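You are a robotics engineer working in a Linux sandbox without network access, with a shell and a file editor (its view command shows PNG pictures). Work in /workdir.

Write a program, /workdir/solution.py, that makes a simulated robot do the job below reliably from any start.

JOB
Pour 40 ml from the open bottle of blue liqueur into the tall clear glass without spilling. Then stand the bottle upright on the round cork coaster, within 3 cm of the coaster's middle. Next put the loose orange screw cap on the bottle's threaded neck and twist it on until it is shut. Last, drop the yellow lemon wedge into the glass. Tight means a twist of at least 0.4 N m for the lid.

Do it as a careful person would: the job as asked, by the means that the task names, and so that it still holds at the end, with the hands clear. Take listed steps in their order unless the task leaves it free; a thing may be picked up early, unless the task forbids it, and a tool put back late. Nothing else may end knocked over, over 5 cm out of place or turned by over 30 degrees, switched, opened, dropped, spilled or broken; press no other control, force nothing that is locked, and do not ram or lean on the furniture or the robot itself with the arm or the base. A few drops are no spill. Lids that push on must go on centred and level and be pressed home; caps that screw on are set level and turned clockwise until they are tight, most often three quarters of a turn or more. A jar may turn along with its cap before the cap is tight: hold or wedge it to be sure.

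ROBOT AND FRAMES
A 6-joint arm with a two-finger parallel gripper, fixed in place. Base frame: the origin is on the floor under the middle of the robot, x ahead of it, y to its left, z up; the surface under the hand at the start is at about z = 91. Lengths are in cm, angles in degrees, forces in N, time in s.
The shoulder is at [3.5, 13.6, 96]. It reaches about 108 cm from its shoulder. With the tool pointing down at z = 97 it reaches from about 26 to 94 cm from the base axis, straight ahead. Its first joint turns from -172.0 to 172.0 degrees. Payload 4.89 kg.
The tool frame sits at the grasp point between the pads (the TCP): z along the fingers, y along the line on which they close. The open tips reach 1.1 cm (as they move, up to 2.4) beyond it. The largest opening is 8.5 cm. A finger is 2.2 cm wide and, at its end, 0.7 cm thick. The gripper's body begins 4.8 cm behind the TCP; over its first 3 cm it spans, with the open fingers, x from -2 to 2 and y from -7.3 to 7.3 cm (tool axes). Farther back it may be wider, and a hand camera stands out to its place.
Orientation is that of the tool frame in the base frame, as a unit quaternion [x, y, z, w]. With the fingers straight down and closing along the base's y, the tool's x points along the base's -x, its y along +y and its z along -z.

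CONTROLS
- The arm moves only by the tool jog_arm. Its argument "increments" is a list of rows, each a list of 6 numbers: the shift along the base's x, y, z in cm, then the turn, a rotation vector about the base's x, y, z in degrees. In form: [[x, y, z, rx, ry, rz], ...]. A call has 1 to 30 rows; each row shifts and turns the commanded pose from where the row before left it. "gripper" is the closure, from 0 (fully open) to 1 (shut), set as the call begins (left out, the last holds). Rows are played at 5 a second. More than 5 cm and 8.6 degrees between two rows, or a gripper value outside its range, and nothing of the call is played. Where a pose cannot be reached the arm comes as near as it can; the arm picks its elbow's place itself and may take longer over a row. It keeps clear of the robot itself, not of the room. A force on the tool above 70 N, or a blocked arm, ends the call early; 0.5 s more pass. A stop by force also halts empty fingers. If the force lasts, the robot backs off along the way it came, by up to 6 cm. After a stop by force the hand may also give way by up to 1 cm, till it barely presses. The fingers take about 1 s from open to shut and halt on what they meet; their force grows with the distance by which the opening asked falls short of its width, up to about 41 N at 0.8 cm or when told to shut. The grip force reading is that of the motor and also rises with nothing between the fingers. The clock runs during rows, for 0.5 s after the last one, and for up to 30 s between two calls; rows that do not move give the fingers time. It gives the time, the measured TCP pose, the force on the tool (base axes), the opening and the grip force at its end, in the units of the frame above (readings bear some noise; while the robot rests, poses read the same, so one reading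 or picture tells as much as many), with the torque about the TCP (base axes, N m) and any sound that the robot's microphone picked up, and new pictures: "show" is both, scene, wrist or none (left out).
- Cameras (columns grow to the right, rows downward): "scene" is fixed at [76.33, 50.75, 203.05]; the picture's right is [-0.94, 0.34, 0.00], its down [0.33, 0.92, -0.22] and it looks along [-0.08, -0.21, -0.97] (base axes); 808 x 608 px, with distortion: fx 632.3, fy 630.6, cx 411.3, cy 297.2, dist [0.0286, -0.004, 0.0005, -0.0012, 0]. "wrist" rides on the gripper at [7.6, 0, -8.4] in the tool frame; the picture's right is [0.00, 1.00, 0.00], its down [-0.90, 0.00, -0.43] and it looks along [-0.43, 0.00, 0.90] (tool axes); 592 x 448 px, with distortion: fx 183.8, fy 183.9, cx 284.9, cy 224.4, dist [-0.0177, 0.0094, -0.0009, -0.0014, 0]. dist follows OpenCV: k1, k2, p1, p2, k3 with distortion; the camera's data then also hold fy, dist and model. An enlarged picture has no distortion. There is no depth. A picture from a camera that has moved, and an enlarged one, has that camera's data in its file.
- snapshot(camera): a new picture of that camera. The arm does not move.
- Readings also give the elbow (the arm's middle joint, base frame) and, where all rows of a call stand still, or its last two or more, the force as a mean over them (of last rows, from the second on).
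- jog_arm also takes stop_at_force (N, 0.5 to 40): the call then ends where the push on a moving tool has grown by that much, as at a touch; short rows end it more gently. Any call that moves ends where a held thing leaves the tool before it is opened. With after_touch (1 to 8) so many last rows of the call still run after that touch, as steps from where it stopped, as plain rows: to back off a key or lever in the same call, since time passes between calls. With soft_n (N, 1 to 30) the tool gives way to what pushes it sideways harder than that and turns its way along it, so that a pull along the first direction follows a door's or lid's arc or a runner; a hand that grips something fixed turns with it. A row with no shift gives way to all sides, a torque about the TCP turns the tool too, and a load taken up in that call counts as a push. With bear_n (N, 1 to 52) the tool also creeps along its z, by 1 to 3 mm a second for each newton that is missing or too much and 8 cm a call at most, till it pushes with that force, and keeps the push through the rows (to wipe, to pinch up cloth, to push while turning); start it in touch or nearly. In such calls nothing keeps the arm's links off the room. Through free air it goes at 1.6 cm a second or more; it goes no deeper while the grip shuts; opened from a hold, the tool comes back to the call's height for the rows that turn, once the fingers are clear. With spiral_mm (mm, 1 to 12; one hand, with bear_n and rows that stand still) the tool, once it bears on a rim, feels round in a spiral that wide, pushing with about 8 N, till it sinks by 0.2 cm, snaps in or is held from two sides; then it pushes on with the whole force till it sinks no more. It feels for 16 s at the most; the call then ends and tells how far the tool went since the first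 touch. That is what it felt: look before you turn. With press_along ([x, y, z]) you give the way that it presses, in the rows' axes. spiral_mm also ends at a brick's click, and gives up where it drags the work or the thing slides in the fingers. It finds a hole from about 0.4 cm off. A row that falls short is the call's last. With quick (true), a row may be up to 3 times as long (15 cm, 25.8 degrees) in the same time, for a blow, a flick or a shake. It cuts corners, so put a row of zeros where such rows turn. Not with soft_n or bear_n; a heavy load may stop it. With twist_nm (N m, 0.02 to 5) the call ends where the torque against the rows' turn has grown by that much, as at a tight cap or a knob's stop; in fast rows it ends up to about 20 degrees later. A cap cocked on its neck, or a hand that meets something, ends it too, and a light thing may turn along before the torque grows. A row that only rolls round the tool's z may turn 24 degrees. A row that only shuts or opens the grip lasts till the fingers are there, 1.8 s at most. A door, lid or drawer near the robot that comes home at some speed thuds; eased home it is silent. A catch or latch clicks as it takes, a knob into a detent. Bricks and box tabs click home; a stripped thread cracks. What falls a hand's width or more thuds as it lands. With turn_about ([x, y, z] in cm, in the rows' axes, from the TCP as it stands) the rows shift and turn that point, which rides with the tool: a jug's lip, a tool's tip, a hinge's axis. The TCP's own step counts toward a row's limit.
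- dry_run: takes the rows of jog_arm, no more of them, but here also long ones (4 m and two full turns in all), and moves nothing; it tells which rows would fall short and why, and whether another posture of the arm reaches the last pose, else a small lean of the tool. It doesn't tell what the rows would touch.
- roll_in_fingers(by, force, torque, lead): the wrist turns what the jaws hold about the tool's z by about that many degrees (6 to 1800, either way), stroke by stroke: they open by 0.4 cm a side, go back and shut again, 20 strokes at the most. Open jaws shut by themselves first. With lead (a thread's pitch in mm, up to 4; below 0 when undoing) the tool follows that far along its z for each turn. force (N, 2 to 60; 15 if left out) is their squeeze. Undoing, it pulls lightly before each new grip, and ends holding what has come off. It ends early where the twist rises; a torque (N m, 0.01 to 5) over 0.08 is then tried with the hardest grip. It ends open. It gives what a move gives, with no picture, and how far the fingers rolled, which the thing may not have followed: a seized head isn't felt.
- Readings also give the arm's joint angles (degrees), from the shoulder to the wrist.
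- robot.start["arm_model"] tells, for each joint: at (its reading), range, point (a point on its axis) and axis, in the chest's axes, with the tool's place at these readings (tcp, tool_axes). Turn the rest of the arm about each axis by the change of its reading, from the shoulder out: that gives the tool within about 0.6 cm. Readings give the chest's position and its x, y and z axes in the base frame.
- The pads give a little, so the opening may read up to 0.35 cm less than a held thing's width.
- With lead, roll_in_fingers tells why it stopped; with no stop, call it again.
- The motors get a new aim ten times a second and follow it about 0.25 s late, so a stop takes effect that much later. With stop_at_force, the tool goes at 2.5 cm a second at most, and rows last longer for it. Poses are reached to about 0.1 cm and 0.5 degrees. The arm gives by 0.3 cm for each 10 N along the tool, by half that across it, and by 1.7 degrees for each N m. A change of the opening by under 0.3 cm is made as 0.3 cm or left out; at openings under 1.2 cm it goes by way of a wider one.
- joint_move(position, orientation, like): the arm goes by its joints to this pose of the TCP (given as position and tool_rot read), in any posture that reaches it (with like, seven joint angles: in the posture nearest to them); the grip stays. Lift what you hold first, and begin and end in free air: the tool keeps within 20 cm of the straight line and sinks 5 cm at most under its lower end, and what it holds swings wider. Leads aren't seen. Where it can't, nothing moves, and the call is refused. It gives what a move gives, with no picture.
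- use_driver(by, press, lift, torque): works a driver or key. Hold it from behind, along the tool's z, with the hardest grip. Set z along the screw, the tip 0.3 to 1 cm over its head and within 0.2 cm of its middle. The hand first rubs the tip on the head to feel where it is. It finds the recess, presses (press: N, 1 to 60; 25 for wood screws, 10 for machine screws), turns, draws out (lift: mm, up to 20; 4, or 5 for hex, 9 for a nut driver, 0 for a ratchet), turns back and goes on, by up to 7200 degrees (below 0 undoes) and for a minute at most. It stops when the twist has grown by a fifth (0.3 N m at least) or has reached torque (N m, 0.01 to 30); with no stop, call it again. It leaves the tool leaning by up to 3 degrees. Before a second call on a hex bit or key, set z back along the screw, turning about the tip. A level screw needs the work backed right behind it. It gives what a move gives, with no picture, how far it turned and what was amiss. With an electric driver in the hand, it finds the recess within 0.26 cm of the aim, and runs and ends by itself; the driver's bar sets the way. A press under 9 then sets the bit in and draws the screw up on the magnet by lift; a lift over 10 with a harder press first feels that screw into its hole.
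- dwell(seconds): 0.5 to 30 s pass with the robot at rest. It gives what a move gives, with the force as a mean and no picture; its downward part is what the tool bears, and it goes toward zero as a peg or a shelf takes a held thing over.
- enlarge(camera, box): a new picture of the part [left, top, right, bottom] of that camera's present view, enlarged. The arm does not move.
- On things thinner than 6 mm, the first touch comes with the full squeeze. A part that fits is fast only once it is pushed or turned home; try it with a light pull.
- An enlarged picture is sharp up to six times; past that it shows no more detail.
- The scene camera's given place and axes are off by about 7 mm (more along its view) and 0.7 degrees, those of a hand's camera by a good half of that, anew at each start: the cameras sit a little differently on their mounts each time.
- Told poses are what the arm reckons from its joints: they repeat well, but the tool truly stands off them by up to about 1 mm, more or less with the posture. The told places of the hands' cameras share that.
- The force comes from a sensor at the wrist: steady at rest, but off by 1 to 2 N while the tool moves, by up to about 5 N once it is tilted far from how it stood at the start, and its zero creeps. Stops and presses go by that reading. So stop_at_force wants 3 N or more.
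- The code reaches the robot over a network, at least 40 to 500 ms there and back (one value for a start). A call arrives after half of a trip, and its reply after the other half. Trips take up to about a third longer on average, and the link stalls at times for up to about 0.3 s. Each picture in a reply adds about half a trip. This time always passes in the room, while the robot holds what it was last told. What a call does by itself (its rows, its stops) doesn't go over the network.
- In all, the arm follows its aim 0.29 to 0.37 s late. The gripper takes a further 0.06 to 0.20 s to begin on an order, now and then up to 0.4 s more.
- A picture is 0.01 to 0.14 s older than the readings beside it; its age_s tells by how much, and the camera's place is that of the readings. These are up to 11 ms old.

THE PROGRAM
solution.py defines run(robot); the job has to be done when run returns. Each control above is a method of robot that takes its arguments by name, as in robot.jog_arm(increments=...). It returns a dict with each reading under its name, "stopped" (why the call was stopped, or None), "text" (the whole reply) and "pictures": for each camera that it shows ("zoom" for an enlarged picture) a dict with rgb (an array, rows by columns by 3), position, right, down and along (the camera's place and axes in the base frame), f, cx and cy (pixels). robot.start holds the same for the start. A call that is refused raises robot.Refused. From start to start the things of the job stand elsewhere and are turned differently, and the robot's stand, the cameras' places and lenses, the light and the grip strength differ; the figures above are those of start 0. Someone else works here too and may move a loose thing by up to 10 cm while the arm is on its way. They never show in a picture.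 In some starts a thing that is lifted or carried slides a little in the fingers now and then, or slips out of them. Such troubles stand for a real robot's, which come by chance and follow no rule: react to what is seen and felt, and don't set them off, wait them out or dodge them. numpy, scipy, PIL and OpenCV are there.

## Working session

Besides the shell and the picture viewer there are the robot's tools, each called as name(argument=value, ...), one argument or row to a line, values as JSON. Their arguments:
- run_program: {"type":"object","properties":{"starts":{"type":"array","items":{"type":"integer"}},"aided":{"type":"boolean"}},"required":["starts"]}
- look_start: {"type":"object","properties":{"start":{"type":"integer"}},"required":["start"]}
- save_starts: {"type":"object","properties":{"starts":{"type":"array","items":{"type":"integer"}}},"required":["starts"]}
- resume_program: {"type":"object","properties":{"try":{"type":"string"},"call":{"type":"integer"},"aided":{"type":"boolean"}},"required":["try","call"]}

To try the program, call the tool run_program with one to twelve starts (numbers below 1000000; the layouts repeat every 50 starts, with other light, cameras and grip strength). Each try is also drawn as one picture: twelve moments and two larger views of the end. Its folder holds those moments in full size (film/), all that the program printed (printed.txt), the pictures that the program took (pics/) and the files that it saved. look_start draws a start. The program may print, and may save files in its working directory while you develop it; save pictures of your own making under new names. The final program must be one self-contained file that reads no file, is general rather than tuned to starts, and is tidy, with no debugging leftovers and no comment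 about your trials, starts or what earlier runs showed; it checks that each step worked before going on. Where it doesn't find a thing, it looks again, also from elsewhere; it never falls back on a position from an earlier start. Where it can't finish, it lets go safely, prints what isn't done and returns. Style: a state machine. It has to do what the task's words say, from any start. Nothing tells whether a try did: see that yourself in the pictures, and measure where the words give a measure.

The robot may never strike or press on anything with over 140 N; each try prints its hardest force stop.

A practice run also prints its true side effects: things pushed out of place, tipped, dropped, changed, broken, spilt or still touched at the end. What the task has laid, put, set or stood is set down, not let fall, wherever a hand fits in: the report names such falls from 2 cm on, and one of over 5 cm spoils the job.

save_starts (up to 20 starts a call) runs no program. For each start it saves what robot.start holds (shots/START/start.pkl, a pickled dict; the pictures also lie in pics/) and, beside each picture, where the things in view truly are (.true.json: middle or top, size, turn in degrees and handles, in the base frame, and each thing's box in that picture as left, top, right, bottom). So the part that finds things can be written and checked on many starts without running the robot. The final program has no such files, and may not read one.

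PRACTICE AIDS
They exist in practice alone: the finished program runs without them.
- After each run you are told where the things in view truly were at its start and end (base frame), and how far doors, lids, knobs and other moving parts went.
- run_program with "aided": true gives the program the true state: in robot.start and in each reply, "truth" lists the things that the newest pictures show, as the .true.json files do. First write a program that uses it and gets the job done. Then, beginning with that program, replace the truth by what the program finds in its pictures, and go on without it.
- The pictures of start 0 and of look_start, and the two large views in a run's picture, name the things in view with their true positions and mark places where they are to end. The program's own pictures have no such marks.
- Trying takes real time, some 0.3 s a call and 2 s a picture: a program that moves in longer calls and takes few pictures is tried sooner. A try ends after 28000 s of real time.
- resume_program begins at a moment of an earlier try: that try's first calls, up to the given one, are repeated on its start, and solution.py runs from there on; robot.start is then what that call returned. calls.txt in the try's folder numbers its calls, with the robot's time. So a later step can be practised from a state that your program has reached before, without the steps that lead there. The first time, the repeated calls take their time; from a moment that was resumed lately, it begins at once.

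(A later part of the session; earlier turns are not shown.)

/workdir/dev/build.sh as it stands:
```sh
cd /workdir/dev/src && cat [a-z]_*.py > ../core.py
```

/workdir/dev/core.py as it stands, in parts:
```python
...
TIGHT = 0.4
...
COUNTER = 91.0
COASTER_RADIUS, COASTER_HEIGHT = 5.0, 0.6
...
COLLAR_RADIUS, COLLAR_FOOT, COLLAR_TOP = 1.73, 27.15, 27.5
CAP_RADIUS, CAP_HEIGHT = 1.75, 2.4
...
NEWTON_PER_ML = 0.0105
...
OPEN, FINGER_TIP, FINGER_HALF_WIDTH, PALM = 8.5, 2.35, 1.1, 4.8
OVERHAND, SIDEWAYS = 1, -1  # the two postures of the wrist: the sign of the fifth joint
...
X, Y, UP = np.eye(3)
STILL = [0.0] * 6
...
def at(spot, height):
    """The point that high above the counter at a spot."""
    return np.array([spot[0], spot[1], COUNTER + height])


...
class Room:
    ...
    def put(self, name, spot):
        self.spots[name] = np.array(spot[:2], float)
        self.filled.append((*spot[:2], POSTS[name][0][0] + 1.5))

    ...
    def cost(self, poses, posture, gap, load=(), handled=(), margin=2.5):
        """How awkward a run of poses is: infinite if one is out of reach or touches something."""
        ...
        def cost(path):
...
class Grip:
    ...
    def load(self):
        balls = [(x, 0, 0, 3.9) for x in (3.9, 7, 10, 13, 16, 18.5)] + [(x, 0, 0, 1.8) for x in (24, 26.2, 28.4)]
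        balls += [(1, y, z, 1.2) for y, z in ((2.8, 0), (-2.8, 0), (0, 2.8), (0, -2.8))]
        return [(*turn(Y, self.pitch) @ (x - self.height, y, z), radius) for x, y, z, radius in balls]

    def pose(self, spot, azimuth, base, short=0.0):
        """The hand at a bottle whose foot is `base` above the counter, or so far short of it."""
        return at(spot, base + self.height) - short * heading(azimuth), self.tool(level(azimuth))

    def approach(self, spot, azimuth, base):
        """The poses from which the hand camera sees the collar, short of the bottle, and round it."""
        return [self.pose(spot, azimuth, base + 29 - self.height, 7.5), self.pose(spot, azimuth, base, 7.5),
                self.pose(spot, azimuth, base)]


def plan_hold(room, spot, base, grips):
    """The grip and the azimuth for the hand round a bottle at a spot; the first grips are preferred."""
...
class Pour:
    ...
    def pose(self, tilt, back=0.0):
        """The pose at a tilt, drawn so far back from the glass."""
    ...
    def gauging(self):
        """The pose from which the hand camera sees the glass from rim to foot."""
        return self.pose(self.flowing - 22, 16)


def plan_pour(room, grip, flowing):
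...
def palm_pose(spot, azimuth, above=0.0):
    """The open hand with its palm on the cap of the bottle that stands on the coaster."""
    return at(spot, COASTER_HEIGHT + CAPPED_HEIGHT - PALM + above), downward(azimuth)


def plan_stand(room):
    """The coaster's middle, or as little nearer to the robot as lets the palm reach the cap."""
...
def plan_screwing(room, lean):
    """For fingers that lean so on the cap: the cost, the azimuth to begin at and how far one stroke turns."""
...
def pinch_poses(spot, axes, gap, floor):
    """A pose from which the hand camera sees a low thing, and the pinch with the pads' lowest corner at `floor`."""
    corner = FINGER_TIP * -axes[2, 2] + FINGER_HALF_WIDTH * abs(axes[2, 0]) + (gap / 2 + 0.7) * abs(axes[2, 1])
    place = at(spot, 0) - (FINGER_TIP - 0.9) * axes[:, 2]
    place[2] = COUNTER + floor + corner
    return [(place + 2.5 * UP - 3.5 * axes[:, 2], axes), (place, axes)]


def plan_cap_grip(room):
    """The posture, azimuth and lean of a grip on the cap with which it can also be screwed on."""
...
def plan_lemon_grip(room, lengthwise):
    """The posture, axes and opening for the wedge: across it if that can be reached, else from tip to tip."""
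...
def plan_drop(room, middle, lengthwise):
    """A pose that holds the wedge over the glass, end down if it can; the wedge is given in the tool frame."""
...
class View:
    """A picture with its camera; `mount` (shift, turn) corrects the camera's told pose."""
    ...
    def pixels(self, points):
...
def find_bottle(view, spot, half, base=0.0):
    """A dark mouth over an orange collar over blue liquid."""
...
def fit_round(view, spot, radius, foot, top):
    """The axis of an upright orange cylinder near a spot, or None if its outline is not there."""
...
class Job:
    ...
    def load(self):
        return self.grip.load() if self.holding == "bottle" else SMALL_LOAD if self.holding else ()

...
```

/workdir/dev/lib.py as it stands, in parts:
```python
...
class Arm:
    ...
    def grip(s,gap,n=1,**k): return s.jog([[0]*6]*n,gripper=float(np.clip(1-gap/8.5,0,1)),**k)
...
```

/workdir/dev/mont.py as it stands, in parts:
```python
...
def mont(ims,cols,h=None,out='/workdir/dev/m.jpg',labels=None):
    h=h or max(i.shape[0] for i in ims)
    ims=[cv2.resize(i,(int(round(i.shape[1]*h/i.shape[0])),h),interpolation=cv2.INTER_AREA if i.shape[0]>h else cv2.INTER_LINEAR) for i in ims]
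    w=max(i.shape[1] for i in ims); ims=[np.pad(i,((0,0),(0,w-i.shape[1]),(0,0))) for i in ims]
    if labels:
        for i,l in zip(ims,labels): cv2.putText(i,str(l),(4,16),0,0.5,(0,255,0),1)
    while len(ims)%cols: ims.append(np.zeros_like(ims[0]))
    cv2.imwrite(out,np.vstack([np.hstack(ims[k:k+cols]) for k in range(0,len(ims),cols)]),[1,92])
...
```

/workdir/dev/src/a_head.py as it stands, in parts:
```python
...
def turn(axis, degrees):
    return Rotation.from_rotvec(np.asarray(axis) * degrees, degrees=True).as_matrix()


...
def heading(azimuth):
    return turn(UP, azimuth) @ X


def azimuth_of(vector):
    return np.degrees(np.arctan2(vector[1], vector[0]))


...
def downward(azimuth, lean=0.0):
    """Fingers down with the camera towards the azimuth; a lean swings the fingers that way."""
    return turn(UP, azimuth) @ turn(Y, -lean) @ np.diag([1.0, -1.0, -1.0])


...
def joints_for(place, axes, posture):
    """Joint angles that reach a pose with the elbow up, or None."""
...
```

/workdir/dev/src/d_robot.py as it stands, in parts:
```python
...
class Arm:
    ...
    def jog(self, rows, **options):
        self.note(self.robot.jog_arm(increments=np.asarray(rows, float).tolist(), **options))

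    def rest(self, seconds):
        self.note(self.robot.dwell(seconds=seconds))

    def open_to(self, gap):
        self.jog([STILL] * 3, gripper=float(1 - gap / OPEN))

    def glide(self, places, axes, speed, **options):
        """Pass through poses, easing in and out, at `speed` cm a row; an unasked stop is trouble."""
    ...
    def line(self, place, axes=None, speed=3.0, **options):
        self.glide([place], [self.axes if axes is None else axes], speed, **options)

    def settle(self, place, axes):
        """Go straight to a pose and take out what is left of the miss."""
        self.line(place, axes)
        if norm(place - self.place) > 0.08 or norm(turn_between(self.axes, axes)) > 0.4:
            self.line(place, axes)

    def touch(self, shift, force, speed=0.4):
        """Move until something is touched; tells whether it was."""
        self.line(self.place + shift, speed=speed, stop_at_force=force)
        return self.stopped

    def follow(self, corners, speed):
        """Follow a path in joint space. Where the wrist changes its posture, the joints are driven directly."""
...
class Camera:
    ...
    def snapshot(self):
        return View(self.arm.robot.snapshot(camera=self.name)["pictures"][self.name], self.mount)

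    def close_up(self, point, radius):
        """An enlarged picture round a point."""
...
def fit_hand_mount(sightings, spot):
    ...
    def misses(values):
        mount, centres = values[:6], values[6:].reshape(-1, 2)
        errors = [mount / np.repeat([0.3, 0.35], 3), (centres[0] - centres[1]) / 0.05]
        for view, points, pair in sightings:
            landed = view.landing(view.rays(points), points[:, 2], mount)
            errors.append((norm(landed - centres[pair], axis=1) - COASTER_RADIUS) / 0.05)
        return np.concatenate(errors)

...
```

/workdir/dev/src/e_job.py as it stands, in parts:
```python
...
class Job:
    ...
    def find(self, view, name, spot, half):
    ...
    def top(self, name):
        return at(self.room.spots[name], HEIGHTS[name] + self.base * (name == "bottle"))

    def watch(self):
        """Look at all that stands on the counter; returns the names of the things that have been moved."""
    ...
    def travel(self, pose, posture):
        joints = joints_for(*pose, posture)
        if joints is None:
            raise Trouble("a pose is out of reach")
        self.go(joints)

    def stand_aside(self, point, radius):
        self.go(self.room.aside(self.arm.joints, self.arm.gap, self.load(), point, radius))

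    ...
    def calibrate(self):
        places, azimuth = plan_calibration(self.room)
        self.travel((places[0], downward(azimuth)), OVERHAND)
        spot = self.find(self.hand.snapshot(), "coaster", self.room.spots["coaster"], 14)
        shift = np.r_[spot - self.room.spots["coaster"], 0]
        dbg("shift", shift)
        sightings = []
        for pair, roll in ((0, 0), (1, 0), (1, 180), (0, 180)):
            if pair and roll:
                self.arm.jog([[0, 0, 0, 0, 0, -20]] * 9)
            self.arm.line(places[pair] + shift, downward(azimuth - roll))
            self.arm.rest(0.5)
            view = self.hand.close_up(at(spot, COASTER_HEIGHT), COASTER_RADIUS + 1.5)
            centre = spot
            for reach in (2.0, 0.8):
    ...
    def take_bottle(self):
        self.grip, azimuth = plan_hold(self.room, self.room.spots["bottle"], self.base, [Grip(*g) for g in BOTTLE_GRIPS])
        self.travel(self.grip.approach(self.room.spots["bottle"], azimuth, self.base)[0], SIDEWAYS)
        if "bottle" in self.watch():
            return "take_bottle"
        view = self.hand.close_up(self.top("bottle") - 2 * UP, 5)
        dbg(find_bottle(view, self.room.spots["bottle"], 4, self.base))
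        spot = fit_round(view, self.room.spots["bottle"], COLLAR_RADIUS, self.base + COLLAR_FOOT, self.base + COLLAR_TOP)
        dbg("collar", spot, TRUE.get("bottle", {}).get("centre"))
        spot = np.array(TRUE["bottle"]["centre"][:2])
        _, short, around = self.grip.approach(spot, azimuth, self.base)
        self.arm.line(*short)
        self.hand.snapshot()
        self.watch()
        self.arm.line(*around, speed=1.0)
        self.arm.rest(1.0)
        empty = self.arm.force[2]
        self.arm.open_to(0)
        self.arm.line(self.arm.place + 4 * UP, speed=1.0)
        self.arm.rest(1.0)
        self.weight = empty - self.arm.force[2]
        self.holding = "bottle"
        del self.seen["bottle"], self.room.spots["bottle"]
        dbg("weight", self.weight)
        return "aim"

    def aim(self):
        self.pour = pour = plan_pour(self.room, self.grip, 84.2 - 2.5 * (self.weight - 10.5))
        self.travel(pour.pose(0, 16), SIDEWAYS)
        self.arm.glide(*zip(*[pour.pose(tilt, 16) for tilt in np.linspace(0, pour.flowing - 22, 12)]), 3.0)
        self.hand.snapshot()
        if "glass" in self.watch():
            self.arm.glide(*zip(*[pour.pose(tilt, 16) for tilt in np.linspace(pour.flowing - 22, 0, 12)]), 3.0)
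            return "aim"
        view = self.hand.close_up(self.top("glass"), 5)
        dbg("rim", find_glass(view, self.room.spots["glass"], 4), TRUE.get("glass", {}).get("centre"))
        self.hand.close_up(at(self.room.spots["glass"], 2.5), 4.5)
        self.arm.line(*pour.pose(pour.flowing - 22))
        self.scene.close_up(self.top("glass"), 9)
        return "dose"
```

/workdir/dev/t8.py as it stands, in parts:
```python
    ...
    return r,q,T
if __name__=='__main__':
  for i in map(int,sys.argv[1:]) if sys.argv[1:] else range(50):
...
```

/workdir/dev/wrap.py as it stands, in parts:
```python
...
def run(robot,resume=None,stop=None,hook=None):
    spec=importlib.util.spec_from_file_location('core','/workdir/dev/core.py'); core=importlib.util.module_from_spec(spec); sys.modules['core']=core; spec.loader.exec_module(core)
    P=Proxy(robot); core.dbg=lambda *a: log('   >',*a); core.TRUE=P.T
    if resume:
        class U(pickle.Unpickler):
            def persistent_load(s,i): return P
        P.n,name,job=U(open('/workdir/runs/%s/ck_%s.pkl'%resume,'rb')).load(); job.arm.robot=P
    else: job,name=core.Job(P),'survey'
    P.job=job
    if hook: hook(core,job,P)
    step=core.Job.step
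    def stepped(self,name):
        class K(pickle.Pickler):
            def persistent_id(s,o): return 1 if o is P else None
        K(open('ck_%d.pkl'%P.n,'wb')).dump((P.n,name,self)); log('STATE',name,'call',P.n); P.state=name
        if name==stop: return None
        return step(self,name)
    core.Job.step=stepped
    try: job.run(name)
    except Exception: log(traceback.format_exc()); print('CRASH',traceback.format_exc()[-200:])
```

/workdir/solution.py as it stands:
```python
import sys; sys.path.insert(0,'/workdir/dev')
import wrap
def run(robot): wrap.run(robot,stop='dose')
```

```bash
cd /workdir; cat > dev/vv.py <<'E'
import sys,pickle,glob,os; sys.path.insert(0,'/workdir/dev')
from core import *; from mont import mont
np.set_printoptions(precision=2,suppress=True,linewidth=200)
def raw(run,n):
    d=pickle.load(open('/workdir/runs/%s/v/%03d.pkl'%(run,int(n)),'rb')); d['rgb']=cv2.imdecode(np.frombuffer(d['png'],np.uint8),1); return d
def view(run,n,mount=None):
    d=raw(run,n); v=View(d,d['mount'] if mount is None else mount); v.d=d; v.T={k:np.array(t['centre']) for k,t in d['truth'].items()}; return v
def bgr(v): return np.ascontiguousarray(v.rgb[:,:,::-1].clip(0,255).astype(np.uint8))
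def dots(im,v,P,col=(0,255,0),r=1):
    for u in v.pixels(np.atleast_2d(P)): cv2.circle(im,tuple(int(round(x*16)) for x in u),r*16,col,-1,cv2.LINE_AA,4)
    return im
def circle(spot,r,h,n=40): a=np.arange(n)*2*np.pi/n; return at(spot,h)+r*np.c_[np.cos(a),np.sin(a),0*a]
def pics(run,state=None): 
    ns=sorted(int(os.path.basename(f)[:3]) for f in glob.glob('/workdir/runs/%s/v/*.pkl'%run))
    return [n for n in ns if state is None or pickle.load(open('/workdir/runs/%s/v/%03d.pkl'%(run,n),'rb'))['state']==state]
if __name__=='__main__':
    ims=[];lab=[]
    for a in sys.argv[3:]:
        run,ns=a.split(':'); run=run.replace('_','_start')
        for n in ns.split(','): ims.append(raw(run,n)['rgb'][:,:,::-1].copy()); lab.append(a.split(':')[0]+':'+n)
    mont(ims,int(sys.argv[1]),int(sys.argv[2]),labels=lab)
E
python dev/vv.py 4 330 030_0:5,8,12,23,25,34,36,37,39 030_3:23,36,39
```

```text
(no output)
```

View /workdir/dev/m.jpg

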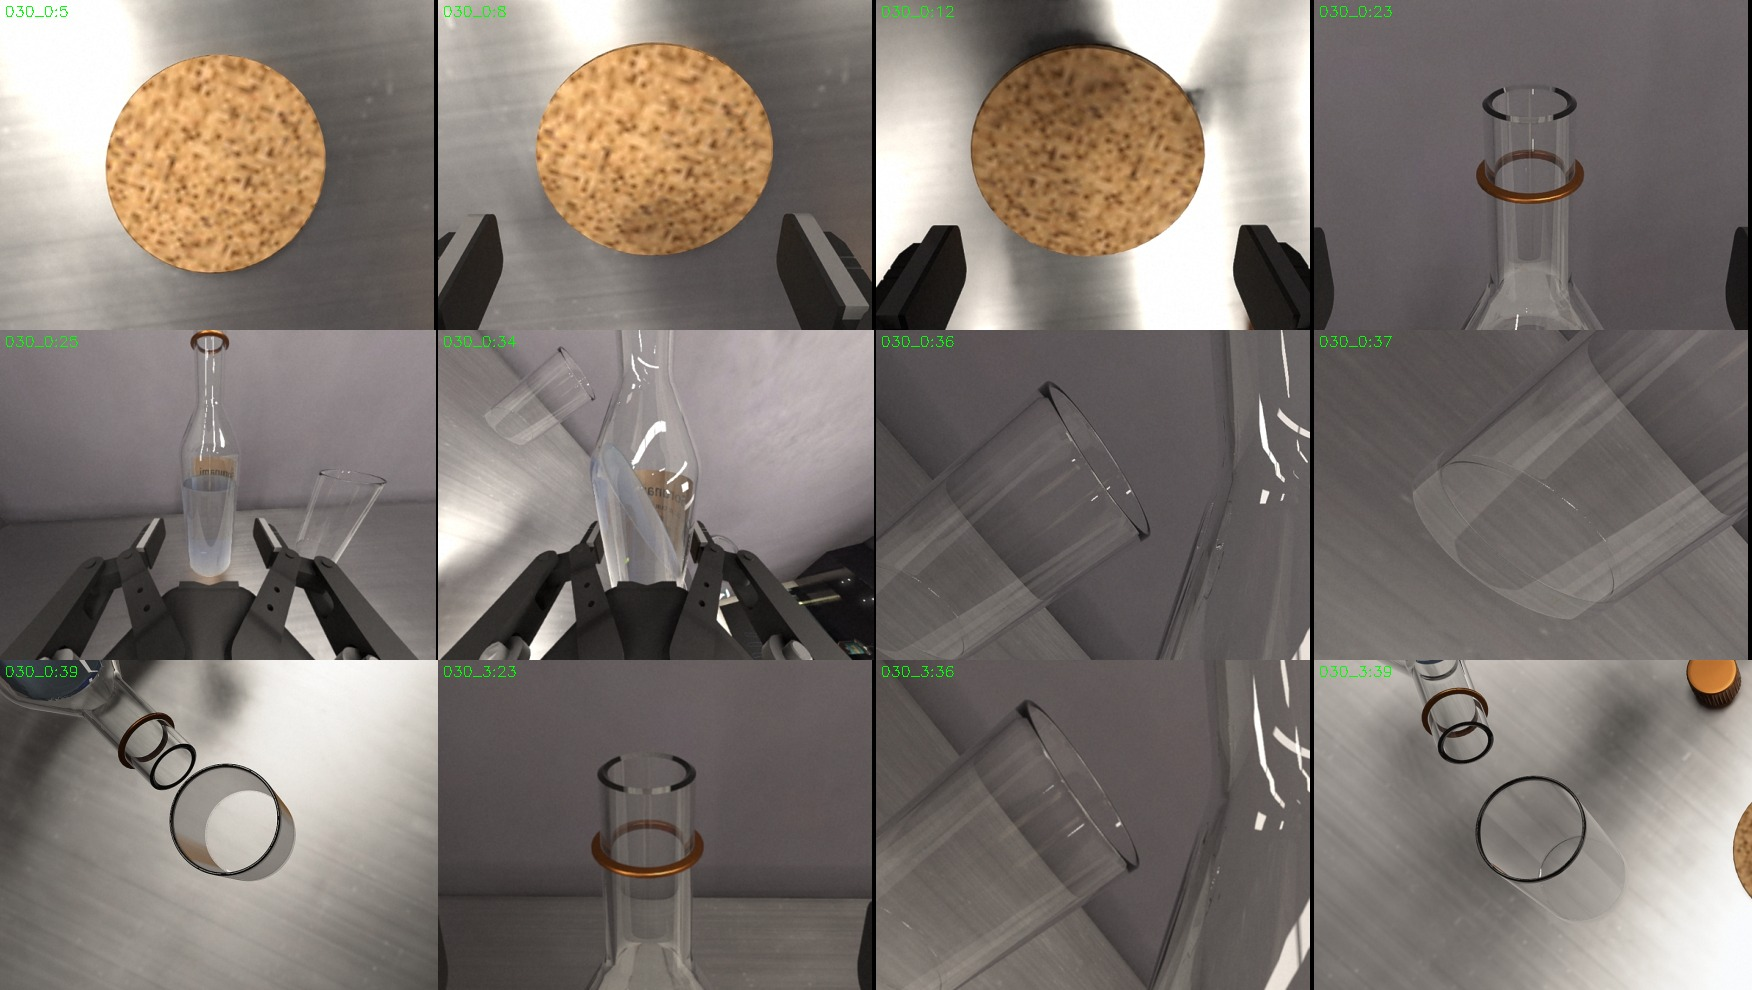

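```bash
cd /workdir; sed -i 's/errors = \[mount \/ np.repeat(\[0.3, 0.35\], 3)/errors = [mount \/ (0.3, 0.3, 0.7, 0.35, 0.35, 0.35)/' dev/src/d_robot.py; python - <<'E'
s=open('dev/src/e_job.py').read()
s=s[:s.index('    def aim(self):')]
s=s.replace('''        dbg(find_bottle(view, self.room.spots["bottle"], 4, self.base))\n''','').replace('''        spot = np.array(TRUE["bottle"]["centre"][:2])\n''','').replace('''        self.hand.snapshot()
        self.watch()
''','''        self.hand.snapshot()
        if "bottle" in self.watch():
            return "take_bottle"
''')
s+='''    def tip(self, first, last, back, speed=3.0):
        self.arm.glide(*zip(*[self.pour.pose(tilt, back) for tilt in np.linspace(first, last, 12)]), speed)

    def tilt(self):
        return np.degrees(np.arccos((self.arm.axes @ turn(Y, self.grip.pitch))[2, 0]))

    def aim(self):
        self.pour = pour = plan_pour(self.room, self.grip, 84.2 - 2.5 * (self.weight - 10.5))
        self.travel(pour.pose(0, 16), SIDEWAYS)
        self.tip(0, pour.flowing - 22, 16)
        if "glass" in self.watch():
            self.tip(pour.flowing - 22, 0, 16)
            return "aim"
        self.hand.close_up(at(self.room.spots["glass"], 2.5), 4.0)
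        self.arm.line(*pour.pose(pour.flowing - 22))
        self.tip(pour.flowing - 22, pour.flowing - 10, 0)
        self.scene.close_up(self.top("glass"), 9)
        if "glass" in self.watch():
            self.tip(pour.flowing - 10, pour.flowing - 22, 0)
            self.arm.line(*pour.gauging())
            self.tip(pour.flowing - 22, 0, 16)
            return "aim"
        self.angle = pour.flowing - 3.0
        return "dose"

    def dose(self):
        pour, arm = self.pour, self.arm
        for amount in (22, 12):
            given = 0
            self.tip(self.tilt(), self.angle - 2, 0)
            while given < amount:
                arm.line(*pour.pose(self.angle))
                began, before, samples = arm.time - 0.7, given, []
                while given < amount:
                    arm.rest(0.5)
                    samples.append((arm.time - began, -arm.force[2] / NEWTON_PER_ML))
                    if len(samples) >= 3:
                        rate = -np.polyfit(*np.transpose(samples), 1)[0]
                        given = before + rate * (arm.time - began) * (rate > 0.7)
                        if len(samples) >= 4 and rate < 1.3:
                            break
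                dbg("angle %.2f tilt %.2f rate %.1f given %.1f n %d" % (self.angle, self.tilt(), rate, given, len(samples)))
                if given < amount:
                    self.angle += 0.7
            self.poured += given
            self.tip(self.angle, self.angle - 6, 0)
            self.tip(self.angle - 6, pour.flowing - 22, 0)
            arm.line(*pour.gauging())
            arm.rest(1.0)
            self.hand.close_up(at(self.room.spots["glass"], 2.5), 4.0)
            place, axes = pour.pose(pour.flowing - 22, 21)
            place[2] = COUNTER + 12.5
            if self.room.cost([(place, axes)], SIDEWAYS, 7.3, self.load()) < np.inf:
                arm.line(place, axes)
                self.hand.close_up(at(self.room.spots["glass"], 2.5), 4.0)
                arm.line(*pour.gauging())
            if amount == 22:
                arm.line(*pour.pose(pour.flowing - 22))
        self.tip(pour.flowing - 22, 0, 16)
        return "stand_bottle"

    def stand_bottle(self):
        arm = self.arm
        spot = plan_stand(self.room)
        _, azimuth = plan_hold(self.room, spot, COASTER_HEIGHT, [self.grip])
        self.travel(self.grip.pose(spot, azimuth, 4.0), SIDEWAYS)
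        self.scene.close_up(self.top("coaster"), 14)
        if norm(TRUE["coaster"]["centre"][:2] - self.room.spots["coaster"]) > 1.5:
            self.room.put("coaster", TRUE["coaster"]["centre"])
            self.seen["coaster"] = self.room.spots["coaster"]
            return "stand_bottle"
        arm.touch(-5 * UP, 6)
        arm.open_to(OPEN)
        self.holding, self.base = None, COASTER_HEIGHT
        look, short, _ = self.grip.approach(spot, azimuth, self.base)
        arm.line(arm.place - 7.5 * heading(azimuth), speed=1.5)
        arm.line(*look)
        self.room.put("bottle", spot)
        view = self.hand.close_up(self.top("bottle") - 2 * UP, 5)
        spot = fit_round(view, spot, COLLAR_RADIUS, self.base + COLLAR_FOOT, self.base + COLLAR_TOP)
        dbg("collar", spot, TRUE.get("bottle", {}).get("centre"))
        self.room.put("bottle", spot)
        self.seen["bottle"] = spot
        del self.seen["coaster"]
        return "take_cap"

    def take_cap(self):
        arm = self.arm
        posture, azimuth, self.lean = plan_cap_grip(self.room)
        axes = downward(azimuth, self.lean)
        arm.open_to(5.5)
        self.travel(pinch_poses(self.room.spots["cap"], axes, 5.5, 0.5)[0], posture)
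        if "cap" in self.watch():
            return "take_cap"
        spot = self.find(self.hand.snapshot(), "cap", self.room.spots["cap"], 12)
        dbg("cap wide", spot, TRUE.get("cap", {}).get("centre"))
        if spot is None or norm(spot - self.room.spots["cap"]) > 2:
            self.room.put("cap", TRUE["cap"]["centre"])
            if norm(pinch_poses(self.room.spots["cap"], axes, 5.5, 0.5)[0][0] - arm.place) > 2:
                return "take_cap"
        view = self.hand.close_up(self.top("cap"), 3.5)
        spot = fit_round(view, self.room.spots["cap"], CAP_RADIUS, 0, CAP_HEIGHT)
        dbg("cap", spot, TRUE.get("cap", {}).get("centre"))
        if spot is None:
            spot = np.array(TRUE["cap"]["centre"][:2])
        look, pinch = pinch_poses(spot, axes, 5.5, 0.5)
        arm.line(*look)
        arm.line(*pinch, speed=1.0)
        arm.open_to(0)
        self.cap = (at(spot, 0) - arm.place) @ arm.axes
        self.hand.close_up(at(spot, 1.2), 3.5)
        arm.line(arm.place + 7 * UP, speed=1.5)
        self.holding = "cap"
        self.seen.pop("cap")
        del self.room.spots["cap"]
        return "set_cap"

    def set_cap(self):
        arm = self.arm
        _, azimuth, self.stroke = plan_screwing(self.room, self.lean)
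        axes = downward(azimuth, self.lean)
        mouth = self.top("bottle")
        self.travel((mouth + 3 * UP - axes @ self.cap, axes), OVERHAND)
        arm.settle(mouth + 3 * UP - axes @ self.cap, axes)
        view = self.hand.close_up(mouth + 1 * UP, 5)
        spot = fit_round(view, mouth[:2], COLLAR_RADIUS, self.base + COLLAR_FOOT, self.base + COLLAR_TOP)
        foot = arm.place + arm.axes @ self.cap
        cap = fit_round(view, foot[:2], CAP_RADIUS, foot[2] - COUNTER, foot[2] - COUNTER + CAP_HEIGHT)
        dbg("collar", spot, TRUE["bottle"]["centre"], "cap", foot, cap, TRUE["cap"]["centre"])
        if spot is None:
            spot = np.array(TRUE["bottle"]["centre"][:2])
        self.room.put("bottle", spot)
        arm.settle(self.top("bottle") + 0.8 * UP - axes @ self.cap, axes)
        self.hand.close_up(mouth, 4)
        arm.touch(-3.5 * UP, 5, 0.3)
        dbg("sunk", self.top("bottle") - arm.place - arm.axes @ self.cap)
        return "screw_cap"

    def screw_cap(self):
        arm = self.arm
        pivot = (arm.axes @ self.cap).tolist()
        rows = [STILL] * 3 + [[0, 0, 0, 0, 0, -8]] * (self.stroke // 8)
        while rows:
            arm.jog(rows[:30], bear_n=15, twist_nm=0.15, turn_about=pivot, press_along=[0, 0, -1])
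            pivot = (arm.axes @ self.cap).tolist()
            rows = [] if arm.stopped else rows[30:]
        foot = arm.place + arm.axes @ self.cap
        dbg("sunk", self.top("bottle") - foot, "rel", (TRUE["bottle"]["yaw"] - TRUE["cap"]["yaw"] + 180) % 360 - 180)
        arm.jog([[0, 0, 0.15, 0, 0, 0]] * 2)
        arm.open_to(OPEN)
        self.holding = None
        arm.line(arm.place + 1.5 * UP)
        self.hand.close_up(self.top("bottle"), 4)
        return "tighten_cap"

    def tighten_cap(self):
        arm = self.arm
        spot = self.room.spots["bottle"]
        azimuth = max(range(0, 360, 10), key=lambda a: -(lambda j: 999 if j is None else j[5])(joints_for(*palm_pose(spot, a, 1.0), OVERHAND)))
        above = next(h for h in (7, 5, 3, 2, 1) if joints_for(*palm_pose(spot, azimuth, h), OVERHAND) is not None)
        arm.follow([arm.joints, joints_for(*palm_pose(spot, azimuth, above), OVERHAND)], 4.4)
        arm.settle(*palm_pose(spot, azimuth, 1.0))
        zero = arm.torque[2]
        arm.touch(-3 * UP, 6)
        arm.jog([STILL] * 8, bear_n=52)
        tight = 0
        for _ in range(20):
            arm.jog([[0, 0, 0, 0, 0, -2]] * 7, bear_n=52)
            dbg("twist %.2f" % (arm.torque[2] - zero), "rel", (TRUE["bottle"]["yaw"] - TRUE["cap"]["yaw"] + 180) % 360 - 180)
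            tight += arm.torque[2] - zero > TIGHT
            if tight == 3:
                break
        arm.jog([[0, 0, 0.3, 0, 0, 0]] * 8)
        arm.line(*palm_pose(spot, azimuth_of(arm.axes[:, 0]), above))
        return "take_lemon"

    def take_lemon(self):
        arm = self.arm
        posture, axes, gap = plan_lemon_grip(self.room, self.lengthwise)
        self.travel(pinch_poses(self.room.spots["lemon"], axes, gap, 0.2)[0], posture)
        arm.open_to(gap)
        if "lemon" in self.watch():
            return "take_lemon"
        view = self.hand.close_up(self.top("lemon"), 4.5)
        spot = self.find(view, "lemon", self.room.spots["lemon"], 2)
        dbg("lemon", spot, self.lengthwise, TRUE["lemon"]["centre"], TRUE["lemon"]["yaw"])
        spot = np.array(TRUE["lemon"]["centre"][:2])
        if norm(spot - self.room.spots["lemon"]) > 2:
            self.room.put("lemon", spot)
            self.lengthwise = TRUE["lemon"]["yaw"]
            return "take_lemon"
        look, pinch = pinch_poses(spot, axes, gap, 0.2)
        arm.line(*look)
        arm.line(*pinch, speed=1.0)
        arm.open_to(0)
        self.wedge = (at(spot, 0.9) - arm.place) @ arm.axes, heading(self.lengthwise) @ arm.axes
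        arm.line(arm.place + 7 * UP, speed=1.5)
        self.hand.close_up(arm.place + arm.axes @ self.wedge[0], 4)
        self.holding = "lemon"
        self.seen.pop("lemon")
        del self.room.spots["lemon"]
        return "drop_lemon"

    def drop_lemon(self):
        arm = self.arm
        posture, place, axes = plan_drop(self.room, *self.wedge)
        self.travel((place + 5 * UP, axes), posture)
        self.hand.close_up(self.top("glass"), 6)
        self.scene.close_up(self.top("glass"), 9)
        if norm(TRUE["glass"]["centre"][:2] - self.room.spots["glass"]) > 1.5:
            self.room.put("glass", TRUE["glass"]["centre"])
            return "drop_lemon"
        arm.line(place, axes, speed=1.5)
        arm.open_to(4.5)
        arm.rest(1.0)
        self.holding = None
        arm.line(place + 5 * UP)
        self.hand.snapshot()
        self.stand_aside(self.top("glass"), 10)
        self.scene.close_up(self.top("glass") - 7 * UP, 12)
        return None
'''
open('dev/src/e_job.py','w').write(s)
E
sh dev/build.sh; sed -i "s/,stop='dose'//" solution.py
```

```text
(no output)
```

run_program(
  starts=[1,2,3],
  aided=true,
)

```text
start 1: the program ran to its end; ended at 265 s after 155 calls; force stops 0; side effects: none; picture: runs/031_start1/film.png
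truly, at the start (base frame, cm): blue curacao bottle middle [53.3, 46.3, 105.9], turned -65.0 degrees; tall glass middle [69.2, 2.6, 98.5], turned -24.0 degrees; coaster middle [68.8, 21.0, 91.3], turned 4.0 degrees; lemon wedge middle [72.4, -16.9, 91.9], turned -38.0 degrees
truly, at the end (base frame, cm): blue curacao bottle middle [68.4, 21.0, 106.5], turned -144.0 degrees; tall glass middle [69.2, 2.6, 98.5], turned -24.0 degrees; coaster middle [68.8, 21.0, 91.3], turned -2.0 degrees; lemon wedge middle [68.7, 3.6, 93.3], turned 93.0 degrees; lid middle [68.4, 21.0, 120.5], turned 29.0 degrees
truly, parts that move: top bar sink unit drawer slides from 0 (shut) to 475 (open) mm: 0 at the start, 0 to 0 on the way, 0 at the end

start 2: the program ran to its end; ended at 277 s after 164 calls; force stops 0; side effects: none; picture: runs/031_start2/film.png
truly, at the start (base frame, cm): blue curacao bottle middle [65.1, 57.6, 105.9], turned -161.0 degrees; tall glass middle [86.8, -2.9, 98.5], turned 151.0 degrees; coaster middle [58.6, 33.6, 91.3], turned 8.0 degrees; lemon wedge middle [58.6, -2.0, 91.9], turned -143.0 degrees; lid middle [46.0, 5.0, 92.2], turned 180.0 degrees
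truly, at the end (base frame, cm): blue curacao bottle middle [58.3, 33.7, 106.5], turned 107.0 degrees; tall glass middle [86.8, -2.9, 98.5], turned 151.0 degrees; coaster middle [58.6, 33.6, 91.3], turned 0.0 degrees; lid middle [58.3, 33.7, 120.5], turned -22.0 degrees
truly, parts that move: top bar sink unit drawer slides from 0 (shut) to 475 (open) mm: 0 at the start, 0 to 0 on the way, 0 at the end

start 3: the program ran to its end; ended at 306 s after 179 calls; force stops 0; side effects: none; picture: runs/031_start3/film.png
truly, at the start (base frame, cm): blue curacao bottle middle [51.4, 47.9, 105.9], turned 116.0 degrees; tall glass middle [74.0, 28.1, 98.5], turned 41.0 degrees; coaster middle [59.0, 27.4, 91.3], turned 139.0 degrees; lemon wedge middle [75.2, 6.8, 91.9], turned 52.0 degrees
truly, at the end (base frame, cm): blue curacao bottle middle [59.3, 27.6, 106.5], turned -10.0 degrees; tall glass middle [74.0, 28.1, 98.5], turned 41.0 degrees; coaster middle [59.0, 27.5, 91.3], turned 130.0 degrees; lemon wedge middle [73.6, 27.1, 93.4], turned 85.0 degrees; lid middle [59.3, 27.6, 120.5], turned -8.0 degrees; lime wedge middle [93.0, 0.1, 91.9], turned -135.0 degrees
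truly, parts that move: top bar sink unit drawer slides from 0 (shut) to 475 (open) mm: 0 at the start, 0 to 0 on the way, 0 at the end
```

```bash
cd /workdir; sed -n '/STATE dose/,$p' runs/031_start1/log.txt | grep -v 'dwell\|snaps' | cut -c1-190 | sed 's/jog_a/j/; s/ T\[[^]]*\]//' | awk 'NR<=12 || /^   >/ || /STATE/ || /\|/ || /STOP/ || /enlar/'; for k in 2 3; do grep '^   >' runs/031_start$k/log.txt | tail -n +9| cut -c1-150 | tr '\n' ' '; echo; done
```

```text
STATE dose call 39
  #40 j4 t62.0 p[68.16,21.07,108.12] F[0.4,-1.9,-12.1] g7.16  |bottle 68.2,18.1,108.5 y-154 t82
  #41 j4 t63.5 p[68.27,21.11,108.1] F[0.4,-1.8,-11.7] g7.16  |bottle 68.3,18.1,108.4 y-159 t83
   > angle 83.40 tilt 83.35 rate 1.0 given 5.3 n 4
  #46 j4 t69.4 p[68.24,21.12,108.18] F[0.1,-1.5,-11.4] g7.16 
   > angle 84.10 tilt 84.10 rate -0.9 given 5.3 n 4
  #51 j4 t75.3 p[68.2,21.11,108.13] F[0.2,-1.8,-11.3] g7.16  |bottle 68.2,18.1,108.4 y-163 t85
   > angle 84.80 tilt 84.96 rate -0.2 given 5.3 n 4
  #56 j4 t81.2 p[68.24,21.03,108.19] F[0.7,-1.5,-11.2] g7.16 
   > angle 85.50 tilt 85.30 rate -1.5 given 5.3 n 4
  #61 j4 t87.1 p[68.27,21.05,108.09] F[0.5,-1.5,-11.2] g7.16  |bottle 68.3,18.0,108.3 y-167 t86
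   > angle 86.20 tilt 86.62 rate 5.2 given 26.1 n 3
  #65 j5 t92.1 p[68.23,21.13,108.23] F[0.4,-1.7,-11.4] g7.16  |bottle 68.3,18.2,108.7 y-151 t80
  #66 j7 t94.3 p[68.17,21.16,108.15] F[0.1,-1.8,-11.0] g7.16  |bottle 68.2,18.4,109.4 y-126 t64
  #67 j9 t96.8 p[52.21,20.37,108.16] F[0.3,-1.6,-11.1] g7.16  |bottle 52.3,17.7,109.4 y-126 t64
  #69 enlar {camera:wrist} 
  #70 j6 t100.5 p[47.28,20.22,103.54] F[0.0,-1.8,-10.9] g7.16  |bottle 47.3,17.5,104.9 y-125 t64
  #71 enlar {camera:wrist} 
  #72 j6 t102.6 p[52.25,20.45,108.12] F[0.4,-1.2,-11.3] g7.16  |bottle 52.3,17.7,109.4 y-126 t64
  #73 j9 t105.2 p[68.22,21.11,108.12] F[-0.1,-1.5,-11.2] g7.16  |bottle 68.3,18.4,109.4 y-126 t64
  #74 j7 t107.3 p[68.24,21.11,108.12] F[0.4,-1.7,-10.8] g7.16  |bottle 68.3,18.1,108.4 y-161 t84
  #75 j4 t108.9 p[68.24,21.05,108.15] F[0.8,-1.6,-10.8] g7.16  |bottle 68.3,18.1,108.4 y-166 t86
   > angle 86.20 tilt 86.10 rate -2.3 given 0.0 n 4
   > angle 86.90 tilt 86.97 rate 4.1 given 15.9 n 3
  #84 j5 t119.8 p[68.27,21.08,108.09] F[0.3,-1.5,-10.8] g7.16  |bottle 68.3,18.1,108.5 y-153 t81
  #85 j7 t121.9 p[68.27,21.12,108.19] F[0.6,-1.6,-10.9] g7.16  |bottle 68.3,18.4,109.5 y-126 t64
  #86 j9 t124.5 p[52.2,20.34,108.14] F[0.6,-1.9,-10.6] g7.16  |bottle 52.3,17.7,109.4 y-126 t64
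  #88 enlar {camera:wrist} 
  #89 j6 t128.2 p[47.23,20.26,103.55] F[0.9,-1.9,-10.4] g7.16  |bottle 47.3,17.6,104.8 y-126 t64
  #90 enlar {camera:wrist} 
  #91 j6 t130.3 p[52.22,20.4,108.1] F[0.1,-1.8,-11.1] g7.16  |bottle 52.3,17.7,109.4 y-126 t64
  #92 j16 t134.2 p[52.26,20.46,108.16] F[0.4,-1.5,-10.6] g7.16  |bottle 52.2,20.4,111.1 y-107 t0
STATE stand_bottle call 92
  #93 j9 t137.0 p[68.74,21.15,107.01] F[0.4,-1.6,-10.8] g7.16  |bottle 68.7,21.1,110.0 y-90 t0
  #94 enlar {camera:scene} 
  #95 j16 {stop_at_force:6} t140.4 p[68.75,21.15,103.51] F[1.3,-1.8,-8.1] g7.16 STOP stopped in row 13: the force on the tool changed b  |bottle 68.7,21.1,106.5 y-90 t
  #99 enlar {camera:wrist} 
   > collar [68.66 21.17] [68.7, 21.1, 106.5]
STATE take_cap call 99
   > cap wide [61.03 11.39] [60.8, 11.3, 92.2]
  #106 enlar {camera:wrist} 
   > cap [60.74 11.38] [60.8, 11.3, 92.2]
  #110 enlar {camera:wrist} 
  #111 j8 t168.1 p[60.82,11.41,100.86] F[0.2,-0.4,-0.2] g3.44  |cap 60.9,11.4,99.2 y-135 t0
STATE set_cap call 111
  #112 j21 t173.4 p[60.78,20.25,127.77] F[0.1,-0.2,0.6] g3.44  |cap 60.8,20.3,126.2 y-83 t0
  #113 j21 t178.4 p[68.65,21.06,127.21] F[0.0,-0.4,0.3] g3.44  |cap 68.6,21.1,125.6 y12 t0
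  #115 enlar {camera:wrist} 
   > collar [68.59 21.15] [68.7, 21.1, 106.5] cap [ 68.61  21.18 124.39] [68.47 21.26] [68.6, 21.2, 125.6]
  #116 j4 t181.7 p[68.59,21.16,125.03] F[0.6,-0.2,0.8] g3.44  |cap 68.6,21.2,123.4 y11 t0
  #117 enlar {camera:wrist} 
  #118 j15 {stop_at_force:5} t183.9 p[68.61,21.17,124.16] F[0.6,-0.4,1.1] g3.44 STOP stopped in row 8: the force on the tool changed by  |cap 68.6,21.2,122.6 y11 t0
   > sunk [-0.   -0.03  0.05]
STATE screw_cap call 118
   > sunk [-0.05  0.03  2.06] rel 171.0
  #124 enlar {camera:wrist} 
STATE tighten_cap call 124
  #128 j11 {stop_at_force:6} t213.5 p[68.59,21.14,116.93] F[0.1,-0.6,0.8] g8.53 STOP stopped in row 7: the force on the tool changed by 
  #130 j7 {bear_n:52} t218.0 p[68.54,21.1,116.84] F[0.7,-2.7,51.2] g8.53  |bottle 68.6,20.9,106.5 y-97 t0 |cap 68.6,21.0,120.5 y84 t0
   > twist 0.33 rel 179.0
  #131 j7 {bear_n:52} t220.1 p[68.45,21.16,116.82] F[-3.0,-2.0,52.2] g8.53  |bottle 68.4,21.0,106.5 y-106 t0 |coaster 68.7,21.0,91.3 y1 t0 |cap 68.4,21.0,120.5 y71 t0
   > twist 0.29 rel -177.0
  #132 j7 {bear_n:52} t222.2 p[68.44,21.18,116.82] F[0.1,-0.4,53.0] g8.53  |bottle 68.4,21.0,106.5 y-116 t0 |cap 68.4,21.0,120.5 y57 t0
   > twist 0.41 rel -173.0
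  #133 j7 {bear_n:52} t224.4 p[68.44,21.14,116.82] F[-0.1,0.1,53.1] g8.53  |bottle 68.4,21.0,106.5 y-129 t0 |cap 68.4,21.0,120.5 y44 t0
   > twist 0.45 rel -173.0
  #134 j7 {bear_n:52} t226.6 p[68.47,21.15,116.82] F[-1.8,-0.2,51.2] g8.53  |bottle 68.4,21.0,106.5 y-143 t0 |coaster 68.8,21.0,91.3 y-2 t0 |cap 68.4,21.0,120.5 y30 t0
   > twist 0.46 rel -173.0
STATE take_lemon call 136
  #140 enlar {camera:wrist} 
   > lemon [ 71.86 -16.64] 142.44040555550296 [72.4, -16.9, 91.9] -38.0
  #143 j3 {gripper:1.0} t245.8 p[72.46,-16.9,93.51] F[0.63,-0.51,1.29] g1.8  |lemon 72.4,-17.0,91.9 y-35 t1
  #144 j8 t248.1 p[72.44,-16.89,100.52] F[0.9,-0.4,0.1] g1.8  |lemon 72.4,-17.0,98.9 y-36 t2
  #145 enlar {camera:wrist} 
STATE drop_lemon call 145
  #146 j20 t253.5 p[68.0,3.81,114.13] F[0.2,-1.5,-0.4] g1.8  |lemon 68.9,2.6,113.6 y-47 t69
  #147 enlar {camera:wrist} 
  #148 enlar {camera:scene} 
  #149 j7 t255.9 p[67.96,3.81,109.2] F[0.0,-1.2,-0.3] g1.8  |lemon 68.9,2.6,108.7 y-49 t70
  #150 j3 {gripper:0.47} t257.9 p[67.95,3.8,109.2] F[-0.03,-1.19,-0.24] g4.56 heard: thud  |lemon 68.7,3.6,93.3 y93 t116
  #155 enlar {camera:scene} 
   > collar [65.16 57.76] [65.1, 57.6, 105.9]    > weight 9.53    > angle 83.62 tilt 83.69 rate 0.6 given 0.0 n 4    > angle 84.33 tilt 84.08 rate 0.6 given 0.0 n 4    > angle 85.03 tilt 85.11 rate -0.2 given 0.0 n 4    > angle 85.73 tilt 85.47 rate -0.3 given 0.0 n 4    > angle 86.43 tilt 86.85 rate 3.9 given 24.3 n 5    > angle 86.43 tilt 86.55 rate 0.4 given 0.0 n 4    > angle 87.13 tilt 87.03 rate 1.0 given 4.9 n 4    > angle 87.83 tilt 87.93 rate 7.4 given 34.3 n 3    > collar [58.57 33.75] [58.6, 33.6, 106.5]    > cap wide [46.27  5.11] [46.0, 5.0, 92.2]    > cap [46.02  5.09] [46.0, 5.0, 92.2]    > collar [58.51 33.73] [58.6, 33.6, 106.5] cap [ 58.61  33.76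 124.43] [58.54 33.81] [58.6, 33.7, 125.6]    > sunk [ 0.02 -0.05  0.03]    > sunk [0.04 0.07 2.06] rel 112.0    > twist 0.29 rel 122.0    > twist 0.37 rel 126.0    > twist 0.46 rel 128.0    > twist 0.39 rel 128.0    > twist 0.42 rel 129.0    > twist 0.38 rel 128.0    > twist 0.52 rel 129.0    > lemon [58.21 -2.01] -141.22247544733276 [58.6, -2.0, 91.9] -143.0 
   > collar [50.86 47.21] [51.4, 47.9, 105.9]    > weight 10.42    > angle 81.40 tilt 81.07 rate -0.8 given 0.0 n 4    > angle 82.10 tilt 82.13 rate -0.3 given 0.0 n 4    > angle 82.80 tilt 83.00 rate 0.4 given 0.0 n 4    > angle 83.50 tilt 83.48 rate 0.5 given 0.0 n 4    > angle 84.20 tilt 84.11 rate -0.7 given 0.0 n 4    > angle 84.90 tilt 85.17 rate 1.6 given 22.6 n 12    > angle 84.90 tilt 85.19 rate 0.8 given 4.3 n 4    > angle 85.60 tilt 85.61 rate 1.2 given 10.9 n 4    > angle 86.30 tilt 86.04 rate 6.1 given 35.8 n 3    > collar [58.87 27.35] [59.7, 27.7, 106.5]    > cap wide [64.56 14.85] [64.3, 14.9, 92.2]    > cap [64.29 14.8 ] [64.3, 14.9, 92.2]    > collar [59.59 27.65] [59.7, 27.7, 106.5] cap [ 58.88  27.35 124.42] [58.65 27.32] [58.8, 27.4, 125.6]    > sunk [-0.04 -0.    0.02]    > sunk [-0.03  0.05  2.03] rel -18.0    > twist 0.37 rel -9.0    > twist 0.38 rel -5.0    > twist 0.39 rel -4.0    > twist 0.39 rel -3.0    > twist 0.41 rel -3.0    > twist 0.41 rel -2.0    > twist 0.38 rel -3.0    > twist 0.43 rel -2.0    > lemon [75.51  7.  ] 52.85017616623661 [75.2, 6.8, 91.9] 52.0 
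```

```bash
cd /workdir; grep 'STATE' runs/031_start3/log.txt | tr '\n' ' '; sed -n '/STATE screw_cap/,/STATE take_lemon/p' runs/031_start3/log.txt | grep -v '^   >' | cut -c1-150 | sed 's/jog_a/j/; s/turn_about.*press_along[^}]*//; s/ |.*//'
cat > solution.py <<'E'
import sys; sys.path.insert(0,'/workdir/dev')
import wrap, numpy as np
def hook(c,job,P):
    def tighten_cap():
        arm=job.arm; spot=job.room.spots['bottle']; T=P.T
        rel=lambda: c.dbg('rel',(T['bottle']['yaw']-T['cap']['yaw']+180)%360-180)
        azimuth = max(range(0, 360, 10), key=lambda a: -(lambda j: 999 if j is None else j[5])(c.joints_for(*c.palm_pose(spot, a, 1.0), 1)))
        arm.follow([arm.joints, c.joints_for(*c.palm_pose(spot, azimuth, 5), 1)], 4.4)
        arm.settle(*c.palm_pose(spot, azimuth, 1.0))
        for i in range(4): arm.rest(0.5)
        arm.touch(-3*c.UP,6); arm.jog([c.STILL]*8,bear_n=52)
        for i in range(3): arm.jog([[0,0,0,0,0,-2]]*10,bear_n=52); rel()
        for i in range(3): arm.rest(0.5)
        arm.jog([c.STILL]*3)
        arm.jog([[0,0,-0.1,0,0,0]]*2+[c.STILL]*2)
        arm.jog([[0,0,0,0,0,-2]]*10); rel()
        for k in range(4):
            arm.jog([[0,0,(arm.force[2]-65)*0.03/4,0,0,0]]*4+[[0,0,0,0,0,-2]]*10); rel()
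        for i in range(3): arm.rest(0.5)
        arm.jog([[0,0,0.3,0,0,0]]*10)
        for i in range(3): arm.rest(0.5)
    job.tighten_cap=tighten_cap
def run(robot): wrap.run(robot,resume=('031_start3',RES),hook=hook)
E
n=$(grep 'STATE tighten' runs/031_start3/log.txt | awk '{print $4}'); sed -i "s/RES/$n/" solution.py; echo $n; tail -n 3 runs/031_start3/calls.txt | cut -c1-100
```

```text
STATE survey call 0 STATE calibrate call 0 STATE take_bottle call 18 STATE aim call 31 STATE dose call 39 STATE stand_bottle call 111 STATE take_cap call 118 STATE set_cap call 130 STATE screw_cap call 137 STATE tighten_cap call 143 STATE take_lemon call 158 STATE drop_lemon call 168 STATE screw_cap call 137
  #138 j30 {bear_n:15,twist_nm:0.15,} t218.5 p[59.6
  #139 j13 {bear_n:15,twist_nm:0.15,} t220.9 p[59.62,
  #140 j2 t222.1 p[59.63,27.62,122.2] F[0.1,0.3,-4.8] T[-0.02,0.03,0.0] g3.4 
  #141 j3 {gripper:0.0} t224.4 p[59.64,27.62,122.22] F[-0.16,0.32,0.16] T[-0.05,-0.02,0.0] g8.51 
  #142 j4 t225.9 p[59.61,27.63,123.95] F[-0.3,0.4,-0.4] T[-0.05,-0.04,0.0] g8.51 
  #143 enlar {camera:wrist} 
STATE tighten_cap call 143
  #144 j22 t231.2 p[59.61,27.62,123.88] F[-0.2,0.1,0.2] T[-0.03,-0.02,0.0] g8.51 
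  #145 j22 t236.3 p[59.6,27.64,123.9] F[-0.2,0.2,0.0] T[-0.03,-0.03,0.0] g8.51 
  #146 j6 t238.2 p[59.53,27.66,117.91] F[-0.2,0.1,-0.2] T[-0.02,-0.03,0.02] g8.51 
  #147 j11 {stop_at_force:6} t240.2 p[59.54,27.66,116.89] F[-0.1,0.1,0.4] T[-0.03,-0.04,0.0] g8.51 STOP stopped in row 6: the force on the tool ch
  #148 j8 {bear_n:52} t242.5 p[59.57,27.67,116.78] F[0.69,0.98,39.09] T[-0.3,0.28,0.0] g8.51 
  #149 j7 {bear_n:52} t244.6 p[59.62,27.66,116.77] F[-0.7,-1.9,51.8] T[-0.19,0.17,0.39] g8.51 
  #150 j7 {bear_n:52} t246.7 p[59.53,27.68,116.77] F[-1.4,-1.2,52.2] T[-0.22,0.22,0.4] g8.51 
  #151 j7 {bear_n:52} t248.8 p[59.54,27.7,116.77] F[-1.4,-0.9,52.0] T[-0.18,0.24,0.41] g8.51 
  #152 j7 {bear_n:52} t251.0 p[59.5,27.65,116.77] F[-1.0,-0.1,52.6] T[-0.21,0.37,0.41] g8.51 
  #153 j7 {bear_n:52} t253.1 p[59.51,27.67,116.77] F[-0.4,0.0,49.9] T[-0.12,0.38,0.43] g8.51 
  #154 j7 {bear_n:52} t255.2 p[59.51,27.64,116.77] F[-1.0,-0.2,50.5] T[-0.05,0.36,0.43] g8.51 
  #155 j7 {bear_n:52} t257.3 p[59.54,27.7,116.77] F[-2.5,0.3,52.5] T[-0.05,0.25,0.4] g8.51 
  #156 j7 {bear_n:52} t259.4 p[59.5,27.65,116.77] F[-1.0,0.3,52.8] T[-0.04,0.31,0.45] g8.51 
  #157 j8 t261.8 p[59.5,27.68,116.85] F[-0.5,-0.1,3.2] T[0.01,0.0,0.01] g8.51 
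  #158 j6 t263.7 p[59.67,27.62,123.76] F[-0.3,0.4,-0.3] T[-0.08,-0.03,-0.01] g8.51 
STATE take_lemon call 158
143
177 303.5 s snapshot
178 306.0 s jog_arm
179 306.2 s enlarge
```

resume_program(
  try="031_start3",
  call=143,
  aided=true,
)

```text
start 3: the program ran to its end; ended at 226 s after 0 calls; force stops 0; side effects: none; picture: runs/032_start3/film.png
truly, at the start (base frame, cm): blue curacao bottle middle [51.4, 47.9, 105.9], turned 116.0 degrees; tall glass middle [74.0, 28.1, 98.5], turned 41.0 degrees; coaster middle [59.0, 27.4, 91.3], turned 139.0 degrees; lemon wedge middle [75.2, 6.8, 91.9], turned 52.0 degrees
truly, at the end (base frame, cm): blue curacao bottle middle [59.6, 27.5, 106.5], turned 82.0 degrees; tall glass middle [74.0, 28.1, 98.5], turned 41.0 degrees; coaster middle [59.0, 27.4, 91.3], turned 138.0 degrees; lemon wedge middle [75.2, 6.8, 91.9], turned 52.0 degrees; lid middle [59.6, 27.5, 120.5], turned 100.0 degrees
truly, parts that move: top bar sink unit drawer slides from 0 (shut) to 475 (open) mm: 0 at the start, 0 to 0 on the way, 0 at the end; second bar sink unit drawer slides from 0 (shut) to 475 (open) mm: 0 at the start, 0 to 0 on the way, 0 at the end
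CRASH P.n,'wb')).dump((P.n,name,self)); log('STATE',name,'call',P.n); P.state=name
    ~~~~~~~~~~~~~~~~~~~~~~~~~~~~~~~~~~^^^^^^^^^^^^^^^^^
AttributeError: Can't get local object 'hook.<locals>.tighten_cap'
```

```bash
cd /workdir; d=$(ls -d runs/* | tail -1); echo $d; cut -c1-170 $d/log.txt | sed 's/jog_a/j/; s/ |.*//' | tr '\n' '~' | sed 's/~   >/ >/g' | tr '~' '\n'
```

```text
runs/032_start3
Traceback (most recent call last):
  File "/workdir/dev/wrap.py", line 58, in run
    try: job.run(name)
         






^^^^^^
  File "/workdir/dev/core.py", line 814, in run
    state = self.step(state)
  File "/workdir/dev/wrap.py", line 54, in stepped
    K(open('ck_%d.pkl'%P.n,'wb')).dump((P.n,name,self)); log('STATE',name,'call',P.n); P.state=name
    

































^^^^^^^^^^^^^^^^^
AttributeError: Can't get local object 'hook.<locals>.tighten_cap'
```

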